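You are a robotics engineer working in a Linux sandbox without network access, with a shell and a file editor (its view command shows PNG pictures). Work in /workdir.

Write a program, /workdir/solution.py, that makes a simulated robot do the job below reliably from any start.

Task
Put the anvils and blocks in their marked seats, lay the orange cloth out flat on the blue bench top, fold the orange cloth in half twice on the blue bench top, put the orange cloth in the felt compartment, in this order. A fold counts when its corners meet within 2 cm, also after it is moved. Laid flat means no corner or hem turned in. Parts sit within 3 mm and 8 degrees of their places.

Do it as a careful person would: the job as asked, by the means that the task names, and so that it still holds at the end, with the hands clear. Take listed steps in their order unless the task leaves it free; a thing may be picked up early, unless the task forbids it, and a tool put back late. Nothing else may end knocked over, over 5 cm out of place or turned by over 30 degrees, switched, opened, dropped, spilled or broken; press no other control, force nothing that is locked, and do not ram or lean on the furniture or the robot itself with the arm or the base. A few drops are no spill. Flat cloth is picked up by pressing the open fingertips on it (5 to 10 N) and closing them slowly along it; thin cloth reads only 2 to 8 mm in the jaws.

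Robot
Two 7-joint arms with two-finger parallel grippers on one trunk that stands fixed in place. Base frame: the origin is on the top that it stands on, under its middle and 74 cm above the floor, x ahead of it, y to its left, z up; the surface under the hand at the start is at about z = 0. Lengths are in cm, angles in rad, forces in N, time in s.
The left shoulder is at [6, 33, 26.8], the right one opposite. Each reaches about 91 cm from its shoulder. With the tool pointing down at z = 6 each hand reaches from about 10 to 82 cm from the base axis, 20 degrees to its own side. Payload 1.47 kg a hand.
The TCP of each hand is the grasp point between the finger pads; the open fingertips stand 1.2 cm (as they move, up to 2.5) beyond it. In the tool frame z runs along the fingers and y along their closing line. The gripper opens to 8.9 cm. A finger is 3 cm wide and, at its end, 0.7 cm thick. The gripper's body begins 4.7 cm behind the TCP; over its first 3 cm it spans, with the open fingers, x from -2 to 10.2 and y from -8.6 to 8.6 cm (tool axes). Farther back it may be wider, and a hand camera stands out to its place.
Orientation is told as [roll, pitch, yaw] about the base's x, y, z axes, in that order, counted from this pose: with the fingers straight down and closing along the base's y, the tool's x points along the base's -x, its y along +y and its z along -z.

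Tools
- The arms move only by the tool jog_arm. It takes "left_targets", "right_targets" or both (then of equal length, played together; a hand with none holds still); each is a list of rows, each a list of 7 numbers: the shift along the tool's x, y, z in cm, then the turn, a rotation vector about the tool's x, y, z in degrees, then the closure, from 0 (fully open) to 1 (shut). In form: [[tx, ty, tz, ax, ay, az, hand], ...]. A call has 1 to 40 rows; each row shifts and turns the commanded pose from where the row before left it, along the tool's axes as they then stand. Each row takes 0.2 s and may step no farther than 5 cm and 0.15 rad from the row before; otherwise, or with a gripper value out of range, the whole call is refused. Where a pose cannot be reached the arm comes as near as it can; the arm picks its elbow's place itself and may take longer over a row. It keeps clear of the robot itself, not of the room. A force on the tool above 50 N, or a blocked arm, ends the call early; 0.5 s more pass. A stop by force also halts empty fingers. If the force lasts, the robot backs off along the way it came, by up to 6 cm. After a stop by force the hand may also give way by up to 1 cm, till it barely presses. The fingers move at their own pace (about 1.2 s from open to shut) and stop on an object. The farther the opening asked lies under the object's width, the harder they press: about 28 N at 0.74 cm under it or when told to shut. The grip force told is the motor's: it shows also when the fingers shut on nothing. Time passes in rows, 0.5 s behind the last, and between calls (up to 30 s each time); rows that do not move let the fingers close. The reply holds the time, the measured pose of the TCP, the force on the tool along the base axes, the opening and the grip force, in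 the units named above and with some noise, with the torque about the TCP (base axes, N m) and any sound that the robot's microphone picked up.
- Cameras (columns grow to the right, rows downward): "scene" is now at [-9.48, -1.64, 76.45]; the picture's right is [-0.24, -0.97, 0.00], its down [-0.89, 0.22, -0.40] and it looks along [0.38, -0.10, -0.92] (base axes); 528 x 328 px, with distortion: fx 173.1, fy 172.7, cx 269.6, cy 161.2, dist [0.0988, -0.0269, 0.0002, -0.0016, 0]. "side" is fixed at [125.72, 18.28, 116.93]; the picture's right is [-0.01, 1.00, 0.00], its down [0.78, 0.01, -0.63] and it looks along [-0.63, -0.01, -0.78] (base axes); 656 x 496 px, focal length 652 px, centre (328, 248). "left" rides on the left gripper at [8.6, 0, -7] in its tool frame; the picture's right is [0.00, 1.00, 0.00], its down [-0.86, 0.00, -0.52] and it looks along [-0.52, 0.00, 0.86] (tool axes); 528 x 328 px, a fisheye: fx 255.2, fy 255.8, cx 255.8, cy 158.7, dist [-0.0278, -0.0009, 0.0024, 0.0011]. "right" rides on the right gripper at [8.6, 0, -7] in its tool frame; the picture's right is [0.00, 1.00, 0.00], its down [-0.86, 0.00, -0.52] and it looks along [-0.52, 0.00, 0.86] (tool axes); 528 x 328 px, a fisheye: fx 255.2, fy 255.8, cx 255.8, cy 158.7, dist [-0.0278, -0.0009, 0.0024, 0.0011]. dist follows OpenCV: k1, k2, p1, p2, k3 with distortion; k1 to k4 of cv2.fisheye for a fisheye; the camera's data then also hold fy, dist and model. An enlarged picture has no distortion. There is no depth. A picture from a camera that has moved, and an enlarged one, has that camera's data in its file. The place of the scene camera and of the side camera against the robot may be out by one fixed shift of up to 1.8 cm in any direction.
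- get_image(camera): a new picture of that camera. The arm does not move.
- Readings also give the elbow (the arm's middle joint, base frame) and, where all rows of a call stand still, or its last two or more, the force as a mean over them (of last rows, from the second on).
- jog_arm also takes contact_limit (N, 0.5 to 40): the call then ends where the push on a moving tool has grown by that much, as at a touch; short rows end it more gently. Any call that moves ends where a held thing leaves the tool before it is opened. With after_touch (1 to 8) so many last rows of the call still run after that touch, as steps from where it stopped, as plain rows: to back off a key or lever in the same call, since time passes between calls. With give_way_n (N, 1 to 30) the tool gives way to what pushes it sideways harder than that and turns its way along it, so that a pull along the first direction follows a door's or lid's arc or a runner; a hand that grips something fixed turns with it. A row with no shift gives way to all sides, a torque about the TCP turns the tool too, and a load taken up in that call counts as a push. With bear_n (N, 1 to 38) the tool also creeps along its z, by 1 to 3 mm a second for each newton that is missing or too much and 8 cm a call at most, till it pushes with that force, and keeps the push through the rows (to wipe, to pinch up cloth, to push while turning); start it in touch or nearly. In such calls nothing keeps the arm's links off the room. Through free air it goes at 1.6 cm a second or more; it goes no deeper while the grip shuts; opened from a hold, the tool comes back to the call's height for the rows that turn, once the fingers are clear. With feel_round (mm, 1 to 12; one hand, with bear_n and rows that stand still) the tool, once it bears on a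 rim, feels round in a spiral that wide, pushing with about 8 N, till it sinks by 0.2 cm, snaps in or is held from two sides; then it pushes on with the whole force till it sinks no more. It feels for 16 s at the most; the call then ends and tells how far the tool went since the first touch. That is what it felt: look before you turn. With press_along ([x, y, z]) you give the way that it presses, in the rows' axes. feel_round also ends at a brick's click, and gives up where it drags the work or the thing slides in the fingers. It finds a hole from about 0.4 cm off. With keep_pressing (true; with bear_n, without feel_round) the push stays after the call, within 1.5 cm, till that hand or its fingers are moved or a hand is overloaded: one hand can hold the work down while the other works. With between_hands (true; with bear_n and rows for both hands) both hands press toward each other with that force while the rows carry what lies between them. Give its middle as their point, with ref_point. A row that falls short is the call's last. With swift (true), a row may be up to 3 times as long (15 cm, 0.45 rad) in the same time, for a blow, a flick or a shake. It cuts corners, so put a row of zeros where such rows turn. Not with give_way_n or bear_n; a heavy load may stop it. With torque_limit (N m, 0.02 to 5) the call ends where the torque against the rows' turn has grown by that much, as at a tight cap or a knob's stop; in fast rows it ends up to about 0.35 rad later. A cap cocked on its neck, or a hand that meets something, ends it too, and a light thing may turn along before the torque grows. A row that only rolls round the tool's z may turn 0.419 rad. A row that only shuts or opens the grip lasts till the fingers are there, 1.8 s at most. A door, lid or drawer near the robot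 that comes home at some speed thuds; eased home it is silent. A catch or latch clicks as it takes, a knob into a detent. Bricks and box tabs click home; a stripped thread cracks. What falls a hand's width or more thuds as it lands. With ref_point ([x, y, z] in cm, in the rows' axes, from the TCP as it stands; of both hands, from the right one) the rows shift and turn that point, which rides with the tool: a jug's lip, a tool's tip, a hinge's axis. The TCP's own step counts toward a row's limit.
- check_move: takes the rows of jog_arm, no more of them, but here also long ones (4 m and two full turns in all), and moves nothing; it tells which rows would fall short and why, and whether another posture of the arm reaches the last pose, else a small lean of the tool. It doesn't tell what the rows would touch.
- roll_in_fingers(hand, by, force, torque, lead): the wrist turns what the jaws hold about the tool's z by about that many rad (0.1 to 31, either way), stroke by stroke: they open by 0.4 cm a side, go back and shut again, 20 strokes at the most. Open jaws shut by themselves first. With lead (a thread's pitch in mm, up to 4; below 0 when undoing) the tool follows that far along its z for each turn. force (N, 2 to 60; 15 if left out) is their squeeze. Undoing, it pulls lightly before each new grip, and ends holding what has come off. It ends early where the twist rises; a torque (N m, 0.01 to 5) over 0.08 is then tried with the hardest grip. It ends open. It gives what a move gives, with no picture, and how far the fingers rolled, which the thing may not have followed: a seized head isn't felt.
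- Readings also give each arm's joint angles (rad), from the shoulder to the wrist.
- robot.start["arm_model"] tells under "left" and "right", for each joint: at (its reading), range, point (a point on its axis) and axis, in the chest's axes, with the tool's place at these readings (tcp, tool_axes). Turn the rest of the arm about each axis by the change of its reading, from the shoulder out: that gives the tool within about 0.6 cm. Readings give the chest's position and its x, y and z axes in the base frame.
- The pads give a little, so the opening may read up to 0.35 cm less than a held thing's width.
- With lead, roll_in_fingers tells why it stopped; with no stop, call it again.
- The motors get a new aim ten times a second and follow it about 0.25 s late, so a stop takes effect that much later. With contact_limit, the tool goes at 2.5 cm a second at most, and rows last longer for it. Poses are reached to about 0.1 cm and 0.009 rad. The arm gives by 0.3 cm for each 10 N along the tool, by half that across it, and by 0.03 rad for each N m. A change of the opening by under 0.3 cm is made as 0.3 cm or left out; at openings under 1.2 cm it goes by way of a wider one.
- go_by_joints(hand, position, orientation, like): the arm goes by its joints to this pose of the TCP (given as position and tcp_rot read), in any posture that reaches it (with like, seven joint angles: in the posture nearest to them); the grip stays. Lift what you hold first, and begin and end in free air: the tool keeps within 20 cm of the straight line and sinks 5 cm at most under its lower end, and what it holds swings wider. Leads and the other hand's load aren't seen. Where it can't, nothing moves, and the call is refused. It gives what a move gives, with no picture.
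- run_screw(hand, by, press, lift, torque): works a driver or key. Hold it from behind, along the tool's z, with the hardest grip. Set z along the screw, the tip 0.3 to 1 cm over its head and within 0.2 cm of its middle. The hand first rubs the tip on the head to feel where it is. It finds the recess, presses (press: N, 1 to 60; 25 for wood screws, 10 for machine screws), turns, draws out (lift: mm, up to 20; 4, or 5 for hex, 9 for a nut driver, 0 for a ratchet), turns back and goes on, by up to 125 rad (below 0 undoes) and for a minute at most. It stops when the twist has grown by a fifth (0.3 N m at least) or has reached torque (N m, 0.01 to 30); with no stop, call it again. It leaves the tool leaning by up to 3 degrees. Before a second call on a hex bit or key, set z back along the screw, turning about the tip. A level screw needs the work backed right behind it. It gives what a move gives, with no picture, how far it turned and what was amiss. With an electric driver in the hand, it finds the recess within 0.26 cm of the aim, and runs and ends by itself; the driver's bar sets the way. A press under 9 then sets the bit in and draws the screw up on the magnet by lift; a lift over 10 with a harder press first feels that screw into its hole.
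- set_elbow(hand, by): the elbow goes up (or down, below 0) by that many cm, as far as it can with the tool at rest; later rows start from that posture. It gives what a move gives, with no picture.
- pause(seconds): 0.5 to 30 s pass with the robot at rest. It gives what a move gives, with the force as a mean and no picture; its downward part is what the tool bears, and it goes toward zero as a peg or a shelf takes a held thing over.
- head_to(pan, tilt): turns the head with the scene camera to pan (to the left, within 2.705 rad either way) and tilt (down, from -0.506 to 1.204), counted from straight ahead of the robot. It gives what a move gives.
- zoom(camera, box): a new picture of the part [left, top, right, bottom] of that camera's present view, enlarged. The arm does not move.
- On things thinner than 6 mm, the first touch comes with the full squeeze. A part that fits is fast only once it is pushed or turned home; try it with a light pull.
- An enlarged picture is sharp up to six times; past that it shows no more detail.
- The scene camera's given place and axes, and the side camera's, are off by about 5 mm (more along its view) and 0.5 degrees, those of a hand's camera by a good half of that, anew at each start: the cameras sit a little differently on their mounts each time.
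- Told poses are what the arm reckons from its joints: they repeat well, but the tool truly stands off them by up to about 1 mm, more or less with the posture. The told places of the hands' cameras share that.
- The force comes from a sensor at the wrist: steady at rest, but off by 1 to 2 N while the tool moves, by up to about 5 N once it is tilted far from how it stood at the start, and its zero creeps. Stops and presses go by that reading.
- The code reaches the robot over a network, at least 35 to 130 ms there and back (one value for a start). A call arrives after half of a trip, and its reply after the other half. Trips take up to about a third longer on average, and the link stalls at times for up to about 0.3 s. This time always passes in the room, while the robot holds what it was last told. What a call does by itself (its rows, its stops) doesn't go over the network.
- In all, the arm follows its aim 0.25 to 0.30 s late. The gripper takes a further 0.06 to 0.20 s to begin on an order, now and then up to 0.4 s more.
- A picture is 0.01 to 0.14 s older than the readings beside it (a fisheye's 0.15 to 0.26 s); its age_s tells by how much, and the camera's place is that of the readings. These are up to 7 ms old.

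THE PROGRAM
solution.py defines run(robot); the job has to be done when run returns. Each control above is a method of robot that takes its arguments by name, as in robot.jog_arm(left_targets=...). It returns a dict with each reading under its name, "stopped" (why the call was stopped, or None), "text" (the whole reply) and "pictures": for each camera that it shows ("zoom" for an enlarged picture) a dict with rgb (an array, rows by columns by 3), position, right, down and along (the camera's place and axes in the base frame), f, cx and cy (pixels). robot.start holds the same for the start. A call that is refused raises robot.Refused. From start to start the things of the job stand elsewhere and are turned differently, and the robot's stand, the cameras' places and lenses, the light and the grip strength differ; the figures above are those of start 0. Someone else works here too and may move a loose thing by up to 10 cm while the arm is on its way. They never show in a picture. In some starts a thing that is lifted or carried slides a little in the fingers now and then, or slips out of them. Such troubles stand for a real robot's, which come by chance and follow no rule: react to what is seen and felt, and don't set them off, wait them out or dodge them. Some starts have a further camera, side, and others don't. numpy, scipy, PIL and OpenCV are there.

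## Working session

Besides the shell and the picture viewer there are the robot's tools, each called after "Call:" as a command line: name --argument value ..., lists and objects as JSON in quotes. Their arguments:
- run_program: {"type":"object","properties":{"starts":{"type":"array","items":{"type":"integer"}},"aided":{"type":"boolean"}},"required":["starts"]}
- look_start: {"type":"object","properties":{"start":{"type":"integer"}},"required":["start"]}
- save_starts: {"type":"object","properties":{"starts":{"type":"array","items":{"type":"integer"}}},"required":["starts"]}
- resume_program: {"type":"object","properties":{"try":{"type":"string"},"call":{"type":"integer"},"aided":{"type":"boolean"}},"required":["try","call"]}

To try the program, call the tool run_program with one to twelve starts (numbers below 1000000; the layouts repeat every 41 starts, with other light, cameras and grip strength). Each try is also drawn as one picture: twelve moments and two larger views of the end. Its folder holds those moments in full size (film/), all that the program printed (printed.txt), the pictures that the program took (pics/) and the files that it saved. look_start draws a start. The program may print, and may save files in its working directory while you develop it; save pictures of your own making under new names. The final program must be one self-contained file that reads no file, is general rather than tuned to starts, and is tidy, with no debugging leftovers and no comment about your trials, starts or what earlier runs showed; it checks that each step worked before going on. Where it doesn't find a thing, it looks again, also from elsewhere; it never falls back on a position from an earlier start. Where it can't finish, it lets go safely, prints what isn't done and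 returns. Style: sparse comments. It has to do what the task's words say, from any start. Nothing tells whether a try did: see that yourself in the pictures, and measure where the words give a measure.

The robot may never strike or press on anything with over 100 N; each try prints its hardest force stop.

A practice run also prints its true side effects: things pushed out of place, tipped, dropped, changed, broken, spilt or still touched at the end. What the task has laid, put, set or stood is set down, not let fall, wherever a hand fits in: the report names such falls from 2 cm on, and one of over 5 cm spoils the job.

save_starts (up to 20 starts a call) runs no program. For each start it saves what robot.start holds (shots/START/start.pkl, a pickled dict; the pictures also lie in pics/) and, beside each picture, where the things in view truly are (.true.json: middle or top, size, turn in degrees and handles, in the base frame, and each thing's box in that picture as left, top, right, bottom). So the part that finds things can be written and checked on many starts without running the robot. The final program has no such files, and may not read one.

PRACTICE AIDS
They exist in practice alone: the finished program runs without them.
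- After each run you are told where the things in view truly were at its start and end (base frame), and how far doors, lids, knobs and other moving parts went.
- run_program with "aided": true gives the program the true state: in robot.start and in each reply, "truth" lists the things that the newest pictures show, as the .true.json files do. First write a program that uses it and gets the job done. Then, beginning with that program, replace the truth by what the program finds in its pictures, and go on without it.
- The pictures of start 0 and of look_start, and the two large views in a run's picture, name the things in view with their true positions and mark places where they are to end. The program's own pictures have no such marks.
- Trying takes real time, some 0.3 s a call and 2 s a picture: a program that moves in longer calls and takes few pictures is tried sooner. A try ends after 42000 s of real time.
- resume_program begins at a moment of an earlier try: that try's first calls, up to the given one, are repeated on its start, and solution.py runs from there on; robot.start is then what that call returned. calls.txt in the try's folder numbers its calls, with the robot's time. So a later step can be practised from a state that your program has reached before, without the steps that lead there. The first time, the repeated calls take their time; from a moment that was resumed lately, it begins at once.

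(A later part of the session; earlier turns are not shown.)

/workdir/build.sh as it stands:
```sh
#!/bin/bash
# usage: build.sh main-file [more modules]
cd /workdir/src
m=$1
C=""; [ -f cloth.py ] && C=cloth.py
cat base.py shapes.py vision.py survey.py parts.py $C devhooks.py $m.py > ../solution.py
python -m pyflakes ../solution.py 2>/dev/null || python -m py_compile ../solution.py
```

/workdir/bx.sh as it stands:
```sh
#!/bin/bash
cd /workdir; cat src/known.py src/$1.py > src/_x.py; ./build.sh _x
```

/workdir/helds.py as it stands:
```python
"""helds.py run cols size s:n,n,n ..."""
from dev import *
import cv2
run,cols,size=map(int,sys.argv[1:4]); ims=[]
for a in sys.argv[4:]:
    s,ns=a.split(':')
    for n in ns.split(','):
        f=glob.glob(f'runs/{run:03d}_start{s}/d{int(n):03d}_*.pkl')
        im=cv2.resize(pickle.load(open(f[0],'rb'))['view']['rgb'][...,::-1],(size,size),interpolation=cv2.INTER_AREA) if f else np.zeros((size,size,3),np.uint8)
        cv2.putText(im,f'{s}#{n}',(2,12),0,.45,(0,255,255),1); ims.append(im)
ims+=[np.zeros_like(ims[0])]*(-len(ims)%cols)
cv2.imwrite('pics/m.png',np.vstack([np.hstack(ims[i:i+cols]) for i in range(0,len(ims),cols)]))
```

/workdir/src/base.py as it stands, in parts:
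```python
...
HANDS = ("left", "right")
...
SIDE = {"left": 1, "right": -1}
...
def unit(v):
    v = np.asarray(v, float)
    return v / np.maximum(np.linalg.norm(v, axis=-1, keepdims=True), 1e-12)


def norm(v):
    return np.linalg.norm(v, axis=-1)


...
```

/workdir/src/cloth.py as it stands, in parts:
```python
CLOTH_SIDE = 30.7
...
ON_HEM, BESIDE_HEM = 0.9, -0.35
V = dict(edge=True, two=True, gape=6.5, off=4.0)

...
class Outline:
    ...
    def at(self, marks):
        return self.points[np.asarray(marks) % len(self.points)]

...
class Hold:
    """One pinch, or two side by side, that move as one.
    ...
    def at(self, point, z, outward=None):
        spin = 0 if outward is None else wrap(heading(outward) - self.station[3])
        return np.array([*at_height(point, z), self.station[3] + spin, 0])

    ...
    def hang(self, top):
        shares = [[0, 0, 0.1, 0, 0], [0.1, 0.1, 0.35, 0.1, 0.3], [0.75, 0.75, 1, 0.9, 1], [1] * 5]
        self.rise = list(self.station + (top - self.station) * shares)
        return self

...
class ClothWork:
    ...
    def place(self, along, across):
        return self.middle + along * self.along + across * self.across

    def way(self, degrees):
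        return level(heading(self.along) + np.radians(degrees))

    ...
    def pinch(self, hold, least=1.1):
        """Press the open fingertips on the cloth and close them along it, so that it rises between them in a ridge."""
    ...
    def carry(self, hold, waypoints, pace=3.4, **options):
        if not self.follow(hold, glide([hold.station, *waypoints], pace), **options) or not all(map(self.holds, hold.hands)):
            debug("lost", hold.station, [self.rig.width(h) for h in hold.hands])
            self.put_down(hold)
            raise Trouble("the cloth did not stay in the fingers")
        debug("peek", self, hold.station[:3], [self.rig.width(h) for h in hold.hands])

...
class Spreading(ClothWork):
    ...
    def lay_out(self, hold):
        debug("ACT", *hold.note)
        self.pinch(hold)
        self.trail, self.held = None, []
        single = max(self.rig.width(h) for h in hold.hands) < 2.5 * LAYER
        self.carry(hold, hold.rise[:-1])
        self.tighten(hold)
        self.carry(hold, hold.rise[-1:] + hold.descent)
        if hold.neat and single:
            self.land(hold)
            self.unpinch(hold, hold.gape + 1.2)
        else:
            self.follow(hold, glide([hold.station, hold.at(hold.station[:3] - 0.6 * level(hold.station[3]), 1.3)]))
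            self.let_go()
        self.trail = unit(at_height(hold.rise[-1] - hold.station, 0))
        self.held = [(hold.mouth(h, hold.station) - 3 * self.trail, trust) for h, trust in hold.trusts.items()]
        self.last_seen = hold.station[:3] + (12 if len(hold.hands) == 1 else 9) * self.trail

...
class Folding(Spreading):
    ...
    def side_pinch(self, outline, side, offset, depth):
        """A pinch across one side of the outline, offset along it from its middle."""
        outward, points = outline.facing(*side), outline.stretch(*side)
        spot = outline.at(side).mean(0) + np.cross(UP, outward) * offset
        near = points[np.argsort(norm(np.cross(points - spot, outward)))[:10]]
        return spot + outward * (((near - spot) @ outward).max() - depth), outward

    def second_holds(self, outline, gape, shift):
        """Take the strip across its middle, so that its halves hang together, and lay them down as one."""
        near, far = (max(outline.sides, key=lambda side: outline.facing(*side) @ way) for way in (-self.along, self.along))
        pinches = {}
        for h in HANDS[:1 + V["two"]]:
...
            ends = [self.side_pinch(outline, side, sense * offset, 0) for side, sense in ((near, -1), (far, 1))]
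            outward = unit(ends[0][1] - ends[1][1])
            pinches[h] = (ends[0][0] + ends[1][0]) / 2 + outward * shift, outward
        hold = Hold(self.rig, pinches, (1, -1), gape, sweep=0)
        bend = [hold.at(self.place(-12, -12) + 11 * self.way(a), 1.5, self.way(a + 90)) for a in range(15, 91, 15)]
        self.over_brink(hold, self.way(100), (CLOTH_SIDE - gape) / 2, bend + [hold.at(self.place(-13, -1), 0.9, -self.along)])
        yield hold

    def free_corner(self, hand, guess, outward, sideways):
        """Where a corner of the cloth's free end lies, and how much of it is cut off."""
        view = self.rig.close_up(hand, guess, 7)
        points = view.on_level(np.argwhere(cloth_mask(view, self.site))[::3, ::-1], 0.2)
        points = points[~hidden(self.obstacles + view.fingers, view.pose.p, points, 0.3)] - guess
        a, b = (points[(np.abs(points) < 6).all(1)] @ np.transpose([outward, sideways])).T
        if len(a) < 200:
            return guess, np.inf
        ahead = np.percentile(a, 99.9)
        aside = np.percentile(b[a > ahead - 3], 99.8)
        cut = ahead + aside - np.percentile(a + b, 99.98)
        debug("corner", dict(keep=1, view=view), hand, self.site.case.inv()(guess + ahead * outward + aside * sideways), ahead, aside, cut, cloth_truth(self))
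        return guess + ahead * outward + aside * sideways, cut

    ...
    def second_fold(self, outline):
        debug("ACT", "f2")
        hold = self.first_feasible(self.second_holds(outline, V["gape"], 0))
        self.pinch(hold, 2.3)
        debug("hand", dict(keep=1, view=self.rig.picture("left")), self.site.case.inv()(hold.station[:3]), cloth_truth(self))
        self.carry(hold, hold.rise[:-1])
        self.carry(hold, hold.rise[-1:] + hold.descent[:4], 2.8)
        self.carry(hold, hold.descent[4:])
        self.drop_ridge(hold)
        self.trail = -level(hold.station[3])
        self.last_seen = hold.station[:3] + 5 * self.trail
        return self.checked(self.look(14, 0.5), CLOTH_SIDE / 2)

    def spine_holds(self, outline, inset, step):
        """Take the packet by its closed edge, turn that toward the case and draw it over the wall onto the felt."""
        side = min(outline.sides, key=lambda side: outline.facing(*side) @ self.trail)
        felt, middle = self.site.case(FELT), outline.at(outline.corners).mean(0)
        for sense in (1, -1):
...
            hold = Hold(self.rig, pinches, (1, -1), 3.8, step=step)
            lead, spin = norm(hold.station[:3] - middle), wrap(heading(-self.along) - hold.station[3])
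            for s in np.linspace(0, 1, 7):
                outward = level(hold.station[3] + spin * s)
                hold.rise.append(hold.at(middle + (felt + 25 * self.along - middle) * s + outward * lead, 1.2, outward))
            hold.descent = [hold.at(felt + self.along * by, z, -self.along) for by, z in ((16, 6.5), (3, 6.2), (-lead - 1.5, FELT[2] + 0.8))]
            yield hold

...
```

```bash
cd /workdir; sed -i 's/SIDE\[h\] \* 5.9/SIDE[h] * 6.05/' src/cloth.py; ./build.sh run_cloth; python mock.py 7 | tail -9; python mock.py 2 | tail -4; ./bx.sh exp7; printf 'dict(two=True)\ndict(two=False, off=4.0)\n' > queue.txt
```

```text
[267 5] no: left gap
[267 5] no: left 3.33 0.00 0.00 35.59
[267 5] no: left gap
[267 5] no: left 3.33 0.00 0.00 37.21
[267 5] ACT: D 0 [-0.04  3.14  1.8 ]
[280 5] closed: [(0.8, np.float64(0.0))]
[282 5] pinched: [0.8] [0.0]
[293 5] CRASH: .outer([0.02, 0.04, 0.06, 0.08, 0.1, 0.12, 1, 3], UP)), [6.0] * 8) |     ~~~~~~~~~~~~~~~^^^^^^^^^^^^^^^^^^^^^^^^^^^^^^^^^^^^^^^^^^^^^^^^^^^^^^^^^^^^^^^^^^^^^^^^^^^^^^^^^^^^^^^^^^ |   File "/workdir/solution.py", line 227, in stroke |     return self.jog(rows, **options) |            ~~~~~~~~^^^^^^^^^^^^^^^^^ |   File "/workdir/solution.py", line 204, in jog |     reply = self.note(self.robot.jog_arm(**{h + "_targets": r[i:i + 40] for h, r in rows.items()}, **options)) |                       ~~~~~~~~~~~~~~~~~~^^^^^^^^^^^^^^^^^^^^^^^^^^^^^^^^^^^^^^^^^^^^^^^^^^^^^^^^^^^^^^^^^^^^^ |   File "/workdir/mock.py", line 26, in jog_arm |     if s.stage>8: raise OutOfTime() |                   ^^^^^^^^^^^^^^^^^ | OutOfTime | 

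[283 3] closed: [(0.8, np.float64(0.0))]
[285 3] pinched: [0.8] [0.0]
[296 3] CRASH: .outer([0.02, 0.04, 0.06, 0.08, 0.1, 0.12, 1, 3], UP)), [6.0] * 8) |     ~~~~~~~~~~~~~~~^^^^^^^^^^^^^^^^^^^^^^^^^^^^^^^^^^^^^^^^^^^^^^^^^^^^^^^^^^^^^^^^^^^^^^^^^^^^^^^^^^^^^^^^^^ |   File "/workdir/solution.py", line 227, in stroke |     return self.jog(rows, **options) |            ~~~~~~~~^^^^^^^^^^^^^^^^^ |   File "/workdir/solution.py", line 204, in jog |     reply = self.note(self.robot.jog_arm(**{h + "_targets": r[i:i + 40] for h, r in rows.items()}, **options)) |                       ~~~~~~~~~~~~~~~~~~^^^^^^^^^^^^^^^^^^^^^^^^^^^^^^^^^^^^^^^^^^^^^^^^^^^^^^^^^^^^^^^^^^^^^ |   File "/workdir/mock.py", line 26, in jog_arm |     if s.stage>8: raise OutOfTime() |                   ^^^^^^^^^^^^^^^^^ | OutOfTime | 
```

```bash
cd /workdir; grep -v 'jog:\|peek\|down:' /tmp/mock/log.txt | grep -A14 'ACT: f2' | cut -c1-160; grep -n "6.05" src/cloth.py; cat queue.txt
```

```text
[149 2] ACT: f2
[159 2] closed: [(0.42, np.float64(12.022751345973944)), (0.42, np.float64(12.0227513459739))]
[160 2] pinched: [0.42, 0.42] [0.0, 0.0]
[160 2] hand: #18 [32.12  2.    1.2 ] None
[180 2] look: #22 218.99 [[14.8, 14.5, 14.8, 14.5], [0.2, 0.0, 0.2, 0.0], [1.6, 1.7, 1.7, 1.7]] None
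[180 2] FOLDED: None
[180 2] ACT: st
[180 2] no: left 3.58 0.09 0.09 30.87
[180 2] TROUBLE: the folded cloth is out of reach
[182 2] look: #23 222.68 [[14.6, 14.7, 14.6, 14.8], [0.2, 0.1, 0.2, 0.2], [1.7, 1.7, 1.7, 1.7]] None
[182 2] no: left 3.33 0.00 0.00 38.68
[182 2] ACT: D 0.98 [28.78  5.81  0.  ]
[191 2] closed: [(0.8, np.float64(12.712052951715895))]
[192 2] pinched: [0.8] [0.0]
[223 3] look: #26 222.66 [[14.6, 14.6, 14.6, 14.7], [0.2, 0.2, 0.2, 0.1], [1.7, 1.7, 1.7, 1.7]] None
500:            offset = SIDE[h] * 6.05 if V["two"] else -V["off"]
603:            pinches = {h: self.side_pinch(outline, side, sense * SIDE[h] * 6.05, 3.8 + inset) for h in HANDS}
dict(two=True)
dict(two=False, off=4.0)
```

```bash
cd /workdir; grep -n -A26 "def stow" src/exp4.py; grep -n "stow\|ACT" runs/011_start7/log.txt | head; tail -16 runs/011_start7/log.txt | cut -c1-260
```

```text
[174 1464] peek: #14 ([[39.2, 5.9, 0.4], [38.8, 6.1, 1.5], [35.7, 12.7, 1.3], [36.9, 13.8, 0.1]], 2.5, 0.26)
[181 1498] jog: {'left': ([39.  , 21.34,  2.61]), 'right': ([50.79, 15.5 ,  2.67])}  
[181 1498] pressed: {'left': ([-0.1,  1.1,  2. ]), 'right': ([0.4, 0.4, 3. ])} {'left': np.float64(-0.1), 'right': np.float64(0.4)}
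[185 1553] jog: {'left': ([39.71, 22.73,  3.53]), 'right': ([51.42, 16.89,  3.53])}  
[185 1553] pinched: {'left': 0.23, 'right': 1.07}
[185 1556] hand: #15 left ([[41.4, 6.6, 0.4], [40.0, 6.6, 1.2], [35.8, 13.5, 1.1], [38.9, 14.6, 0.1]], 3.3, 0.25)
[188 1594] jog: {'left': ([28.92, 12.84,  9.45]), 'right': ([39.6 ,  5.12,  9.43])}  
[188 1596] peek: #16 {'left': 0.23, 'right': 1.07} ([[22.3, 4.6, 0.4], [20.8, 4.6, 1.3], [17.7, 12.0, 0.9], [20.9, 12.8, 0.1]], 9.3, 0.19)
[190 1628] jog: {'left': ([18.03,  2.22,  5.09]), 'right': ([27.29, -6.97,  5.02])}  
[190 1630] peek: #17 {'left': 0.23, 'right': 1.07} ([[10.0, 3.2, 3.1], [8.0, 3.5, 2.9], [6.0, 11.3, 3.1], [9.4, 12.0, 1.9]], 4.9, 0.24)
[194 1670] jog: {'left': ([18.04,  2.22, 10.11]), 'right': ([27.26, -7.  , 10.05])}  
[204 1695] jog: {'left': ([23.61,  1.76, 24.55]), 'right': ([ 34.5 , -18.56,  19.87])}  
[206 1701] jog: {'left': ([24.52,  1.65, 26.72]), 'right': ([ 35.63, -20.28,  21.35])}  
[206 1703] look: #18 262.26 [14.61 15.78 14.77 17.24] 4.74 ([[10.0, 3.2, 3.1], [8.0, 3.5, 2.9], [6.1, 11.4, 3.0], [9.5, 12.0, 1.9]], 4.1, 0.27)
[206 1703] STOWED: ('ERR', 9.01)
[206 1705] peek: #19 ([[10.0, 3.2, 3.1], [8.0, 3.5, 2.9], [6.1, 11.4, 3.0], [9.5, 12.0, 1.9]], 4.1, 0.27)
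```

```bash
cd /workdir; grep -n -B22 -A14 "def stow" src/cloth_v2.txt | cut -c1-190; python - <<'E'
import pickle,glob,numpy as np
from scipy.spatial.transform import Rotation as Ro
C=Ro.from_euler('z',45,degrees=True).as_matrix()
for n in (15,16,17):
    d=pickle.load(open(glob.glob(f'/workdir/runs/011_start7/d{n:03d}_*')[0],'rb'))
    print({h:(np.round(C.T@(t['p']-[27.66,-1.33,0]),1),np.round(C.T@t['R'][:,0],2)) for h,t in d['tools'].items()})
E
```

```text
380-        self.drop_ridge(hold)
381-        self.last_seen, self.trail = hold.station[:3] - level(hold.station[3]) * (CLOTH_SIDE / 4 - GAPE / 2), None
382-        outline = self.look(length / 2 + 6, 0.4)
383-        _, long, short, _ = box_round(outline.points)
384-        debug("FOLDED", long, short, outline.area / long / short, fold_error(length))
385-        if abs(long - length) > 3 or abs(short - CLOTH_SIDE / 2) > 3:
386-            raise Trouble("the fold did not come out even")
387-        return outline
388-
389-    def first_fold(self, outline):
390-        drop = (CLOTH_SIDE - GAPE) / 2
391-        return self.first_feasible(hold.plan(self.place(-1.5, -4 - 5.5 * hold.side), -hold.side * self.across, drop, drop + 9, 0.8)
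392-                                   for hold in self.fold_holds(outline, (25, 35), (1, 1)))
393-
394-    def second_fold(self, outline):
395-        drop = (CLOTH_SIDE - GAPE) / 2
396-        hold = self.first_feasible(hold.plan(self.place(-12, 4), self.way(137), drop, drop + 7, 1.0)
397-                                   for hold in self.fold_holds(outline, (12, 19), (1, -1)))
398-        if not hold:
399-            raise Trouble("the folded cloth is out of reach")
400-        return hold
401-
402:    def stow(self, outline, spine):
403-        """Take the packet by its closed edge and lay it in the felt."""
404-        corners = outline.quadrangle()[0]
405-        outward = max(unit(np.cross(np.roll(corners, -1, 0) - corners, UP)), key=lambda way: way @ spine)
406-        edge, depth = outline.rim(corners.mean(0), outward), V["spine"] + GAPE
407-        length = norm(edge - outline.rim(corners.mean(0), -outward))
408-        felt = self.site.case(FELT)
409-        hold = self.first_feasible(Hold(self.rig, {"left": edge - outward * depth}, {"left": outward}, {"left": camera})
410-                                   .plan(felt + forward * (length / 2 - depth), forward, length - depth, length - depth + 5, 1.2)
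411-                                   for forward, camera in product((-self.along, self.across), (1, -1)))
412-        if not hold:
413-            raise Trouble("the folded cloth is out of reach")
414-        self.pinch(hold, True)
415-        self.carry(hold, hold.rise)
416-        self.last_seen = felt
{'left': (array([25.5,  8.5,  3.5]), array([-0.32,  0.95,  0.  ])), 'right': (array([29.7, -3.9,  3.5]), array([ 0.32, -0.95,  0.  ]))}
{'left': (array([10.9,  9.1,  9.4]), array([-0.16,  0.99, -0.  ])), 'right': (array([13. , -3.9,  9.4]), array([ 0.16, -0.99, -0.  ]))}
{'left': (array([-4.3,  9.3,  5.1]), array([-0.01,  1.  ,  0.  ])), 'right': (array([-4.2, -3.7,  5. ]), array([ 0., -1.,  0.]))}
```

```bash
cd /workdir; python - <<'E'
s=open('src/cloth.py').read()
old=s[s.index("        for sense in (1, -1):\n            pinches = {h: self.side_pinch"):s.index("            lead, spin = norm(")]
new='''        for camera in (1, -1):
            hold = Hold(self.rig, {"left": self.side_pinch(outline, side, 0, 3.8 + inset)}, [camera], 3.8, step=step)
'''
s=s.replace(old,new).replace("((16, 6.5), (3, 6.2), (-lead","((16, 7.5), (3, 7), (-lead")
open('src/cloth.py','w').write(s)
E
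./build.sh run_cloth; python mock.py 7 | tail -3 | cut -c1-200; python mock.py 2 | tail -3| cut -c1-200; ./bx.sh exp7
```

```text
[204 3] STOWED: [7.04 7.9  1.8 ] None
[204 3] ACT: DONE

[207 3] STOWED: [7.04 7.9  1.8 ] None
[207 3] ACT: DONE
```

Call:
resume_program --try "014_start7" --call 62 --aided true

```text
start 7: the program ran to its end; ended at 198 s after 17 calls; force stops 0; side effects: none; picture: runs/017_start7/film.png
truly, at the start (base frame, cm): flat anvil middle [51.6, -9.6, 1.8], turned 12.0 degrees; vee anvil middle [39.2, -20.1, 3.4], turned -50.0 degrees; steel hardness block middle [33.4, -21.4, 2.1], turned 45.0 degrees; brass hardness block middle [44.7, -12.7, 2.1], turned -130.0 degrees; orange cloth middle [65.9, 21.5, 2.2], its own corners [[58.5, 21.8, 0.7], [69.7, 29.6, 2.3], [66.0, 25.4, 5.8], [64.1, 7.4, 0.1]], 26% lying open; blue bench top top [31.8, 15.6, 0.0], turned 45.0 degrees; felt compartment top [25.6, 0.5, 1.8], turned 45.0 degrees; anvil case middle [27.6, -1.5, 2.7], turned 45.0 degrees; anvil case work board middle [30.0, -3.9, 1.7], turned 45.0 degrees
truly, at the end (base frame, cm): flat anvil middle [51.6, -9.6, 1.8], turned 12.0 degrees; vee anvil middle [39.2, -20.1, 3.4], turned -50.0 degrees; steel hardness block middle [33.4, -21.4, 2.1], turned 45.0 degrees; brass hardness block middle [44.7, -12.7, 2.1], turned -130.0 degrees; orange cloth middle [45.7, 17.3, 0.5], its own corners [[56.3, 18.3, 0.1], [55.9, 14.9, 0.1], [55.1, 22.7, 0.1], [55.6, 22.2, 0.1]], 28% lying open; blue bench top top [31.8, 15.6, 0.0], turned 45.0 degrees; felt compartment top [25.6, 0.5, 1.8], turned 45.0 degrees; anvil case middle [27.6, -1.5, 2.7], turned 45.0 degrees; anvil case work board middle [30.0,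 -3.9, 1.7], turned 45.0 degrees
```

```bash
cd /workdir; grep -v jog: runs/017_start7/log.txt | cut -c1-260; python helds.py 17 3 500 7:2,3,4,5,6
```

```text
[154 28] cwd: /workdir/runs/017_start7
[154 28] variant: {'edge': True, 'two': True, 'gape': 6.5, 'off': 4.0} 19:48:51
[154 28] brink: -26.63982 [33.11  0.07  0.  ]
[158 40] look: #1 490.07 [[15.4, 30.8, 15.4, 31.4], [0.1, 0.2, 0.4, 0.3], [1.7, 1.7, 1.7, 1.7]] ([[47.5, -5.3, 0.2], [16.9, -5.7, 0.2], [16.4, -6.8, 0.1], [47.8, -5.8, 0.1]], 1.9, 0.5)
[158 40] ACT: f2
[165 62] down: {'left': (([-0.8, -0.2,  5.5]), ([0.07, 0.06, 0.  ])), 'right': (([-0.4, -0.5,  4.9]), ([-0.04, -0.01,  0.  ]))} [np.float64(-0.1), np.float64(0.4)]
[176 221] closed: [(0.67, np.float64(9.2)), (1.07, np.float64(7.1))]
[177 235] pinched: [0.67, 1.07] [0.0, 0.0]
[177 237] hand: #2 [32.11  1.77  1.2 ] ([[45.2, -4.5, 0.2], [19.3, -5.0, 0.2], [18.6, -5.6, 0.1], [45.5, -4.9, 0.1]], 3.5, 0.41)
[182 277] peek: #3 [0.63, 1.11] ([[28.5, -24.4, 2.0], [26.7, -21.3, 3.3], [30.6, -18.2, 0.1], [32.1, -21.3, 0.1]], 17.6, 0.08)
[186 345] peek: #4 [0.63, 1.11] ([[30.0, -24.2, 0.2], [27.3, -21.9, 0.1], [34.5, -25.2, 0.1], [34.0, -25.4, 0.1]], 3.1, 0.25)
[190 405] peek: #5 [0.63, 1.07] ([[34.3, -6.6, 0.2], [31.3, -8.5, 0.1], [36.3, -2.5, 0.1], [36.4, -3.1, 0.1]], 2.7, 0.25)
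[198 451] look: #6 259.68 [[14.4, 14.4, 16.1, 15.4], [0.4, 0.2, 1.8, 2.7], [1.7, 1.9, 1.6, 1.7]] ([[34.1, -6.5, 0.1], [31.4, -8.6, 0.1], [36.4, -2.6, 0.1], [36.4, -3.3, 0.1]], 2.3, 0.28)
[198 451] FOLDED: ('ERR', 7.84)
[198 451] CRASH: Traceback (most recent call last): |   File "solution.py", line 1998, in run |     outline = job.second_fold(job.look(20, 0.3)) |   File "solution.py", line 1837, in second_fold |     return self.checked(self.look(14, 0.5), CLOTH_SIDE / 2) |  
```

View /workdir/pics/m.png

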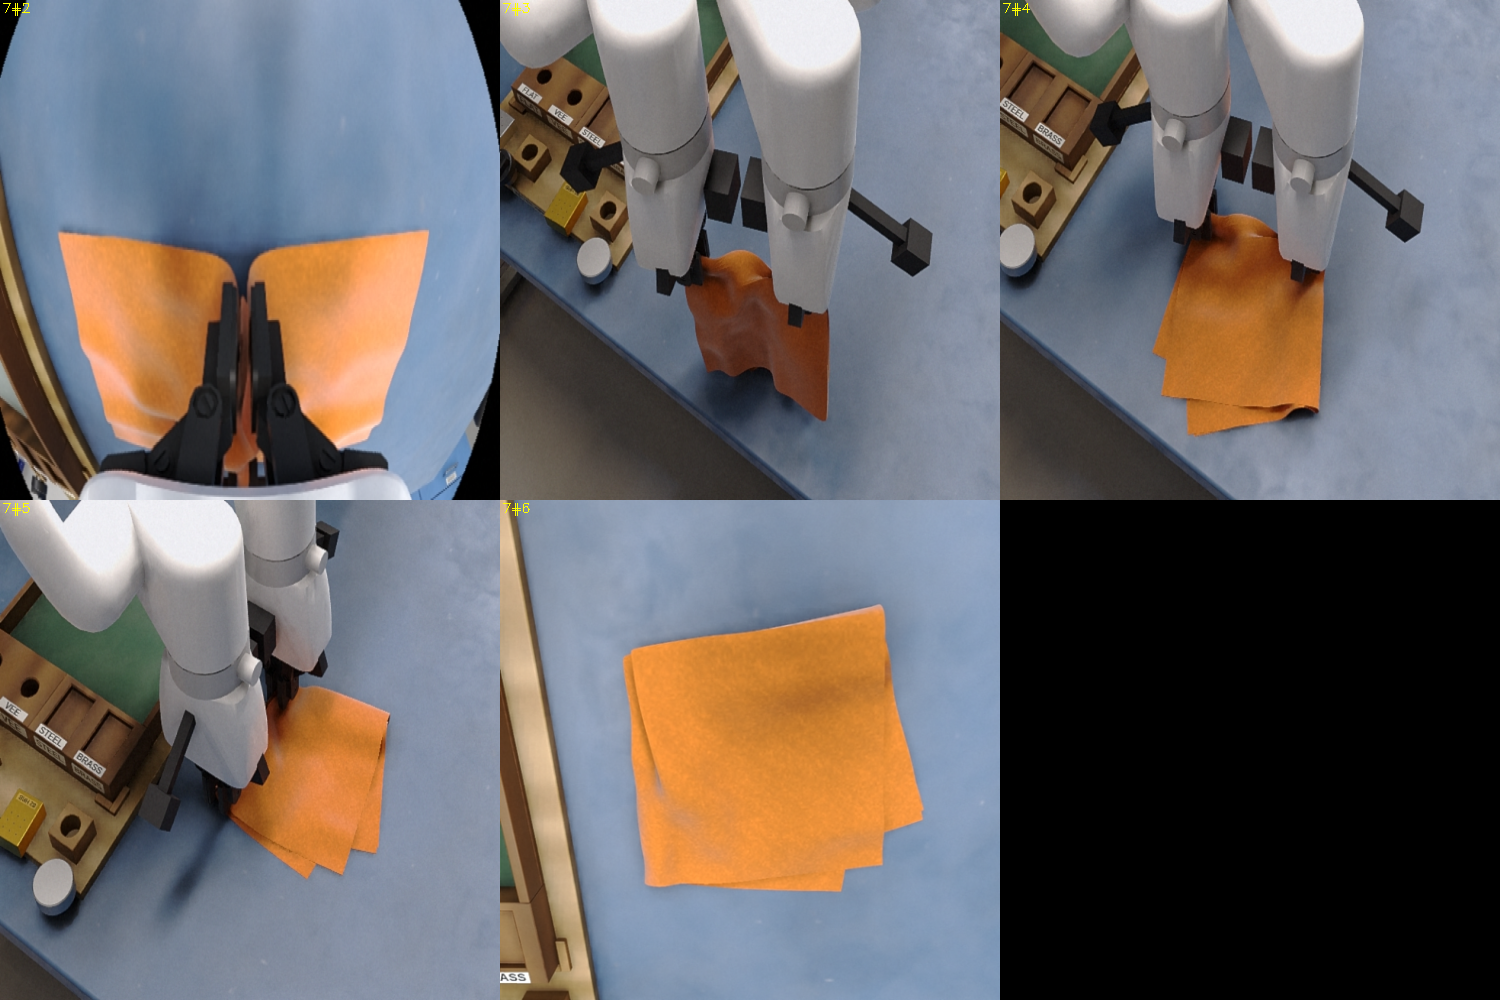

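```bash
cd /workdir; printf 'dict(two=False, off=4.0)\ndict(two=False, off=2.2)\n' > queue.txt
```

```text
(no output)
```

Call:
resume_program --try "014_start7" --call 62 --aided true

```text
start 7: the program ran to its end; ended at 195 s after 17 calls; force stops 0; side effects: none; picture: runs/018_start7/film.png
truly, at the start (base frame, cm): flat anvil middle [51.6, -9.6, 1.8], turned 12.0 degrees; vee anvil middle [39.2, -20.1, 3.4], turned -50.0 degrees; steel hardness block middle [33.4, -21.4, 2.1], turned 45.0 degrees; brass hardness block middle [44.7, -12.7, 2.1], turned -130.0 degrees; orange cloth middle [65.9, 21.5, 2.2], its own corners [[58.5, 21.8, 0.7], [69.7, 29.6, 2.3], [66.0, 25.4, 5.8], [64.1, 7.4, 0.1]], 26% lying open; blue bench top top [31.8, 15.6, 0.0], turned 45.0 degrees; felt compartment top [25.6, 0.5, 1.8], turned 45.0 degrees; anvil case middle [27.6, -1.5, 2.7], turned 45.0 degrees; anvil case work board middle [30.0, -3.9, 1.7], turned 45.0 degrees
truly, at the end (base frame, cm): flat anvil middle [51.6, -9.6, 1.8], turned 12.0 degrees; vee anvil middle [39.2, -20.1, 3.4], turned -50.0 degrees; steel hardness block middle [33.4, -21.4, 2.1], turned 45.0 degrees; brass hardness block middle [44.7, -12.7, 2.1], turned -130.0 degrees; orange cloth middle [46.0, 17.9, 0.6], its own corners [[56.2, 14.9, 0.3], [52.5, 17.7, 0.1], [56.3, 15.5, 0.1], [56.3, 15.5, 0.2]], 26% lying open; blue bench top top [31.8, 15.6, 0.0], turned 45.0 degrees; felt compartment top [25.6, 0.5, 1.8], turned 45.0 degrees; anvil case middle [27.6, -1.5, 2.7], turned 45.0 degrees; anvil case work board middle [30.0, -3.9, 1.7], turned 45.0 degrees
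```

Call:
resume_program --try "014_start7" --call 62 --aided true

```text
start 7: the program ran to its end; ended at 179 s after 9 calls; force stops 0; side effects: none; picture: runs/019_start7/film.png
truly, at the start (base frame, cm): flat anvil middle [51.6, -9.6, 1.8], turned 12.0 degrees; vee anvil middle [39.2, -20.1, 3.4], turned -50.0 degrees; steel hardness block middle [33.4, -21.4, 2.1], turned 45.0 degrees; brass hardness block middle [44.7, -12.7, 2.1], turned -130.0 degrees; orange cloth middle [65.9, 21.5, 2.2], its own corners [[58.5, 21.8, 0.7], [69.7, 29.6, 2.3], [66.0, 25.4, 5.8], [64.1, 7.4, 0.1]], 26% lying open; blue bench top top [31.8, 15.6, 0.0], turned 45.0 degrees; felt compartment top [25.6, 0.5, 1.8], turned 45.0 degrees; anvil case middle [27.6, -1.5, 2.7], turned 45.0 degrees; anvil case work board middle [30.0, -3.9, 1.7], turned 45.0 degrees
truly, at the end (base frame, cm): flat anvil middle [51.6, -9.6, 1.8], turned 12.0 degrees; vee anvil middle [39.2, -20.1, 3.4], turned -50.0 degrees; steel hardness block middle [33.4, -21.4, 2.1], turned 45.0 degrees; brass hardness block middle [44.7, -12.7, 2.1], turned -130.0 degrees; orange cloth middle [48.6, 21.9, 0.3], its own corners [[64.2, 27.4, 0.2], [43.8, 6.7, 0.2], [42.3, 5.1, 0.1], [64.7, 27.3, 0.1]], 50% lying open; blue bench top top [31.8, 15.6, 0.0], turned 45.0 degrees; felt compartment top [25.6, 0.5, 1.8], turned 45.0 degrees; anvil case middle [27.6, -1.5, 2.7], turned 45.0 degrees; anvil case work board middle [30.0, -3.9, 1.7], turned 45.0 degrees
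```

```bash
cd /workdir; for r in 018 019; do grep -v 'jog:\|brink\|cwd' runs/${r}_start7/log.txt | cut -c1-230; done; python helds.py 18 3 500 7:2,3,4,5,6
```

```text
[154 35] variant: {'edge': True, 'two': False, 'gape': 6.5, 'off': 4.0} 20:04:23
[158 52] look: #1 490.07 [[15.4, 30.8, 15.4, 31.4], [0.1, 0.2, 0.4, 0.3], [1.7, 1.7, 1.7, 1.7]] ([[47.5, -5.3, 0.2], [16.9, -5.7, 0.2], [16.4, -6.8, 0.1], [47.8, -5.8, 0.1]], 1.9, 0.5)
[158 52] ACT: f2
[166 82] down: {'left': (([-0.3, -0.2,  3.8]), ([-0.03, -0.04, -0.  ]))} [np.float64(-0.1)]
[172 161] closed: [(1.05, np.float64(10.1))]
[173 181] pinched: [0.27] [0.0]
[173 184] hand: #2 [32.27 -2.22  1.2 ] ([[44.3, -7.7, 0.2], [20.7, -6.7, 0.2], [19.3, -8.1, 0.1], [45.1, -7.5, 0.1]], 3.5, 0.46)
[177 230] peek: #3 [0.27] ([[27.7, -25.4, 3.7], [29.6, -20.8, 3.8], [27.6, -24.2, 2.2], [28.1, -24.2, 2.4]], 17.8, 0.09)
[182 291] peek: #4 [0.27] ([[27.1, -21.8, 0.3], [31.5, -20.4, 0.1], [27.7, -22.5, 0.1], [27.7, -22.3, 0.2]], 3.6, 0.24)
[186 346] peek: #5 [0.27] ([[31.3, -8.9, 0.3], [30.9, -4.2, 0.1], [32.0, -8.5, 0.1], [32.0, -8.5, 0.2]], 3.0, 0.24)
[195 397] look: #6 241.27 [[15.3, 14.6, 14.5, 15.0], [1.7, 0.3, 0.7, 0.2], [1.8, 1.9, 1.7, 1.8]] ([[31.6, -8.8, 0.3], [31.0, -4.2, 0.1], [32.1, -8.5, 0.1], [32.1, -8.5, 0.2]], 2.4, 0.26)
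[195 397] FOLDED: ('ERR', 4.64)
[154 37] variant: {'edge': True, 'two': False, 'gape': 6.5, 'off': 2.2} 20:11:47
[158 55] look: #1 489.58 [[15.2, 31.0, 15.4, 31.4], [0.1, 0.3, 0.3, 0.3], [1.7, 1.7, 1.7, 1.7]] ([[47.5, -5.3, 0.2], [16.9, -5.7, 0.2], [16.4, -6.8, 0.1], [47.8, -5.8, 0.1]], 1.9, 0.5)
[158 55] ACT: f2
[166 91] down: {'left': (([-0.5,  0.7,  6. ]), ([-0.12, -0.11,  0.02]))} [np.float64(0.0)]
[172 151] closed: [(0.23, np.float64(8.7))]
[173 165] pinched: [0.23] [0.0]
[175 188] down: {'left': (([-0.7,  0.3,  5.1]), ([-0.07, -0.04, -0.  ]))} [np.float64(0.0)]
[179 212] CRASH: Traceback (most recent call last): |   File "solution.py", line 1998, in run |     outline = job.second_fold(job.look(20, 0.3)) |   File "solution.py", line 1829, in second_fold |     self.pinch(hold, 2.3) |     ~
```

View /workdir/pics/m.png

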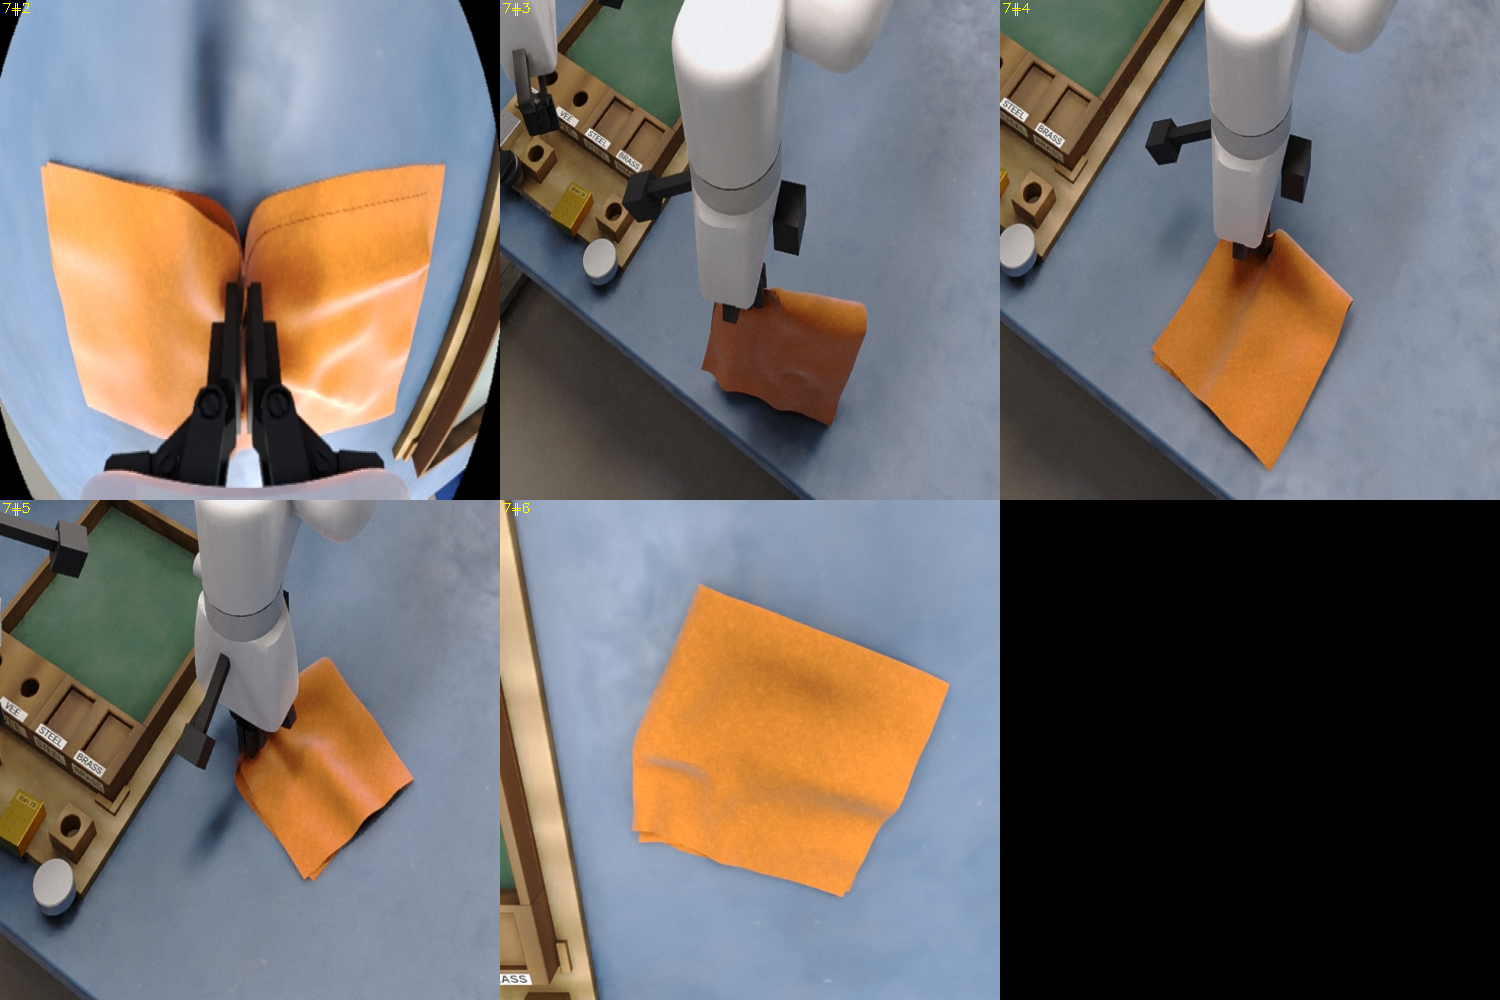

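```bash
cd /workdir
python - <<'E'
s=open('src/cloth.py').read()
s=s.replace("V = dict(edge=True, two=True, gape=6.5, off=4.0)","V = dict(edge=True, gape=7.5, off=4.0, yaw=105, slant=1.0)")
old=s[s.index("        pinches = {}\n        for h in HANDS[:1 + V"):s.index("    def free_corner")]
new='''        ends = [self.side_pinch(outline, side, sense * V["off"], 0) for side, sense in ((near, 1), (far, -1))]
        outward = unit(ends[0][1] - ends[1][1])
        hold = Hold(self.rig, {"left": ((ends[0][0] + ends[1][0]) / 2 + outward * shift, outward)}, [1], gape, sweep=0)
        drop, yaw = (CLOTH_SIDE - gape) / 2, V["yaw"]
        wipe = ((-17, -3, drop + 5), (-17, -6, drop), (-17, -6, 3.5), (-13, 0, 2.5), (0, 13, 1.5))
        top, *hold.descent = (hold.at(self.place(5 + u * V["slant"], self.brink + v), z, self.way(yaw)) for u, v, z in wipe)
        bend = ((5, 18, 110), (2, 23, 130), (-3, 26, 155), (-11, 26, 175))
        hold.descent += [hold.at(self.place(u, self.brink + v), 1.1, self.way(a)) for u, v, a in bend]
        yield hold.hang(top)

'''
s=s.replace(old,new)
s=s.replace("self.pinch(hold, 2.3)","self.pinch(hold)")
s=s.replace('''        self.carry(hold, hold.rise[:-1])
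        self.carry(hold, hold.rise[-1:] + hold.descent[:4], 2.8)
''','''        self.carry(hold, hold.rise + hold.descent[:2])
        self.carry(hold, hold.descent[2:4], 2.8)
''')
open('src/cloth.py','w').write(s)
E
./build.sh run_cloth; python mock.py 7 | tail -3 | cut -c1-200; ./bx.sh exp7; printf 'dict()\ndict(off=2.0)\n' > queue.txt
```

```text
[207 3] STOWED: [7.04 7.9  1.8 ] None
[207 3] ACT: DONE
```

Call:
resume_program --try "014_start7" --call 62 --aided true

```text
start 7: the program ran to its end; ended at 196 s after 17 calls; force stops 0; side effects: none; picture: runs/020_start7/film.png
truly, at the start (base frame, cm): flat anvil middle [51.6, -9.6, 1.8], turned 12.0 degrees; vee anvil middle [39.2, -20.1, 3.4], turned -50.0 degrees; steel hardness block middle [33.4, -21.4, 2.1], turned 45.0 degrees; brass hardness block middle [44.7, -12.7, 2.1], turned -130.0 degrees; orange cloth middle [65.9, 21.5, 2.2], its own corners [[58.5, 21.8, 0.7], [69.7, 29.6, 2.3], [66.0, 25.4, 5.8], [64.1, 7.4, 0.1]], 26% lying open; blue bench top top [31.8, 15.6, 0.0], turned 45.0 degrees; felt compartment top [25.6, 0.5, 1.8], turned 45.0 degrees; anvil case middle [27.6, -1.5, 2.7], turned 45.0 degrees; anvil case work board middle [30.0, -3.9, 1.7], turned 45.0 degrees
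truly, at the end (base frame, cm): flat anvil middle [51.6, -9.6, 1.8], turned 12.0 degrees; vee anvil middle [39.2, -20.1, 3.4], turned -50.0 degrees; steel hardness block middle [33.4, -21.4, 2.1], turned 45.0 degrees; brass hardness block middle [44.7, -12.7, 2.1], turned -130.0 degrees; orange cloth middle [46.7, 20.0, 0.5], its own corners [[55.3, 17.7, 0.3], [55.1, 15.5, 0.1], [58.9, 18.4, 0.1], [56.0, 17.1, 0.2]], 28% lying open; blue bench top top [31.8, 15.6, 0.0], turned 45.0 degrees; felt compartment top [25.6, 0.5, 1.8], turned 45.0 degrees; anvil case middle [27.6, -1.5, 2.7], turned 45.0 degrees; anvil case work board middle [30.0, -3.9, 1.7], turned 45.0 degrees
```

```bash
cd /workdir; grep -v 'jog:\|brink\|cwd\|look: #1 ' runs/020_start7/log.txt | cut -c1-230; python helds.py 20 4 400 7:2,3,4,5,6,7,8,9
```

```text
[154 24] variant: {'edge': True, 'gape': 7.5, 'off': 4.0, 'yaw': 105, 'slant': 1.0} 20:20:00
[158 34] ACT: f2
[166 59] down: {'left': (([-0.6, -0.2,  5.4]), ([-0.06, -0.04,  0.01]))} [np.float64(-0.1)]
[173 154] closed: [(0.27, np.float64(8.1))]
[174 182] pinched: [0.27] [0.0]
[174 185] hand: #2 [32.27 -2.22  1.2 ] ([[42.9, -7.5, 0.2], [21.4, -7.5, 0.2], [19.5, -9.4, 0.1], [43.6, -7.8, 0.1]], 4.4, 0.44)
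[180 281] peek: #3 [0.27] ([[17.5, -35.5, -8.5], [17.2, -33.1, -8.6], [16.3, -33.6, -12.3], [16.7, -33.8, -9.1]], 6.3, 0.11)
[183 334] peek: #4 [0.27] ([[32.9, -23.3, 0.3], [31.4, -22.2, 0.1], [30.9, -26.9, 0.1], [31.9, -23.9, 0.2]], 4.4, 0.25)
[187 408] peek: #5 [0.27] ([[32.9, -6.1, 0.3], [31.3, -7.6, 0.1], [35.9, -8.2, 0.1], [33.0, -7.1, 0.2]], 4.0, 0.26)
[196 460] look: #6 267.13 [[14.4, 18.1, 13.5, 16.2], [0.8, 1.3, 0.2, 1.5], [1.7, 1.9, 1.6, 1.7]] ([[33.0, -6.2, 0.3], [31.3, -7.6, 0.1], [36.0, -8.3, 0.1], [33.0, -7.1, 0.2]], 2.8, 0.28)
[196 460] FOLDED: ('ERR', 4.78)
[196 460] CRASH: Traceback (most recent call last): |   File "solution.py", line 1997, in run |     outline = job.second_fold(job.look(20, 0.3)) |   File "solution.py", line 1836, in second_fold |     return self.checked(self.look
```

View /workdir/pics/m.png

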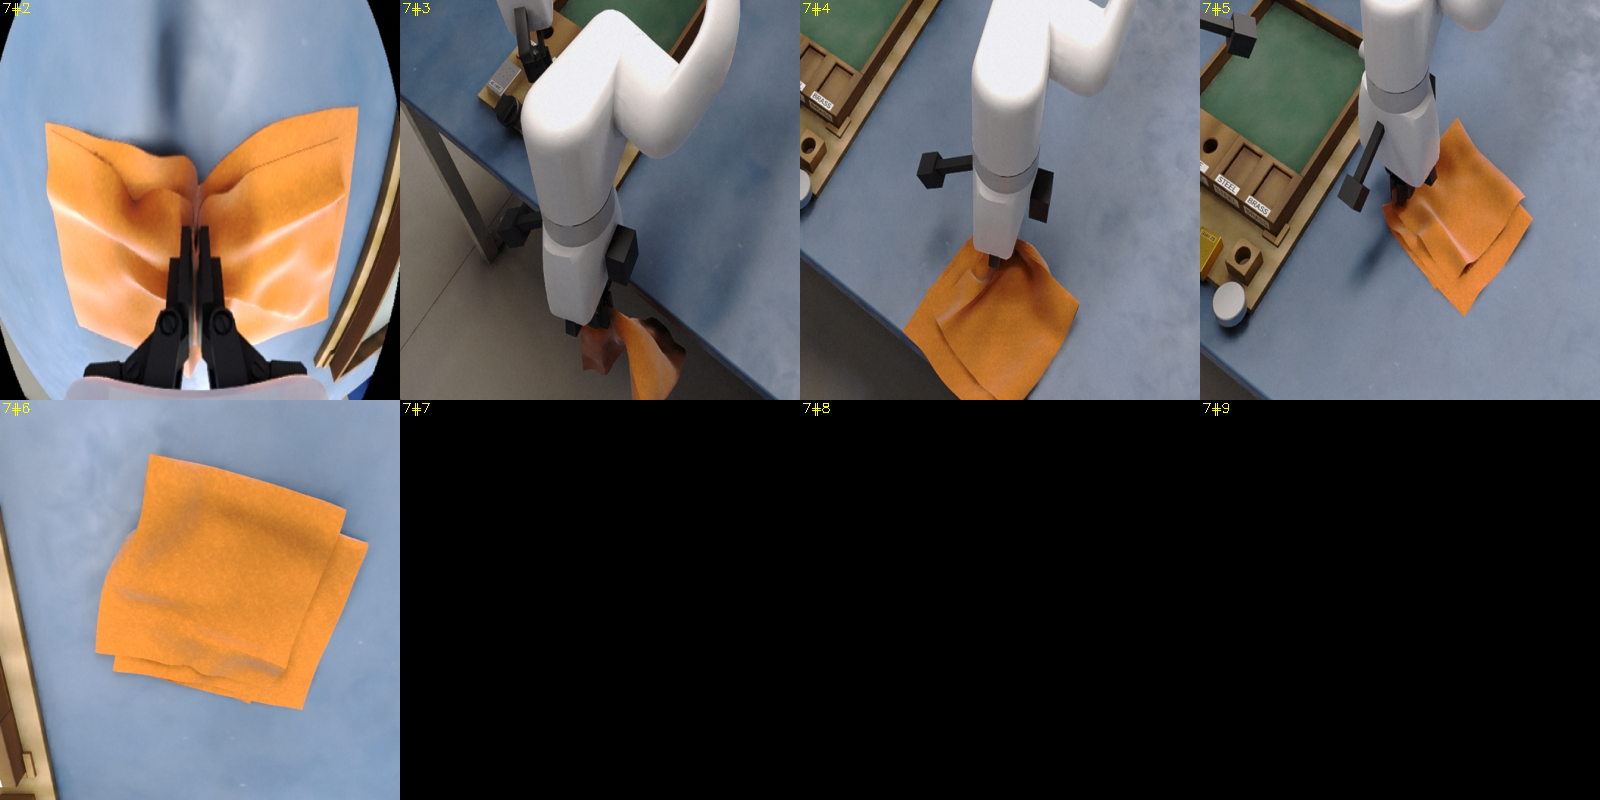

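```bash
cd /workdir
python - <<'E'
s=open('src/cloth.py').read()
s=s.replace("V = dict(edge=True, gape=7.5, off=4.0, yaw=105, slant=1.0)","V = dict(edge=True, gape=6.4, shift=-0.6, yaw=102, slant=0.65)")
old=s[s.index("        ends = [self.side_pinch(outline, side, sense * V"):s.index("        drop, yaw = (CLOTH")]
new='''        pinches = {}
        for h in HANDS:
            ends = [self.side_pinch(outline, side, sense * (SIDE[h] * 6.05 + 0.4), 0) for side, sense in ((near, -1), (far, 1))]
            outward = unit(ends[0][1] - ends[1][1])
            pinches[h] = (ends[0][0] + ends[1][0]) / 2 + outward * shift, outward
        hold = Hold(self.rig, pinches, (1, -1), gape, sweep=0)
'''
s=s.replace(old,new).replace('self.place(5 + u * V["slant"]','self.place(2 + u * V["slant"]').replace("((5, 18, 110), (2, 23, 130), (-3, 26, 155), (-11, 26, 175))","((2, 18, 110), (0, 23, 130), (-5, 27, 155), (-11, 28, 175))")
s=s.replace('V["gape"], 0))','V["gape"], V["shift"]))')
open('src/cloth.py','w').write(s)
E
./build.sh run_cloth; python mock.py 7 | tail -3 | cut -c1-200; ./bx.sh exp7; printf 'dict()\n' > queue.txt
```

```text
[204 3] STOWED: [7.04 7.9  1.8 ] None
[204 3] ACT: DONE
```

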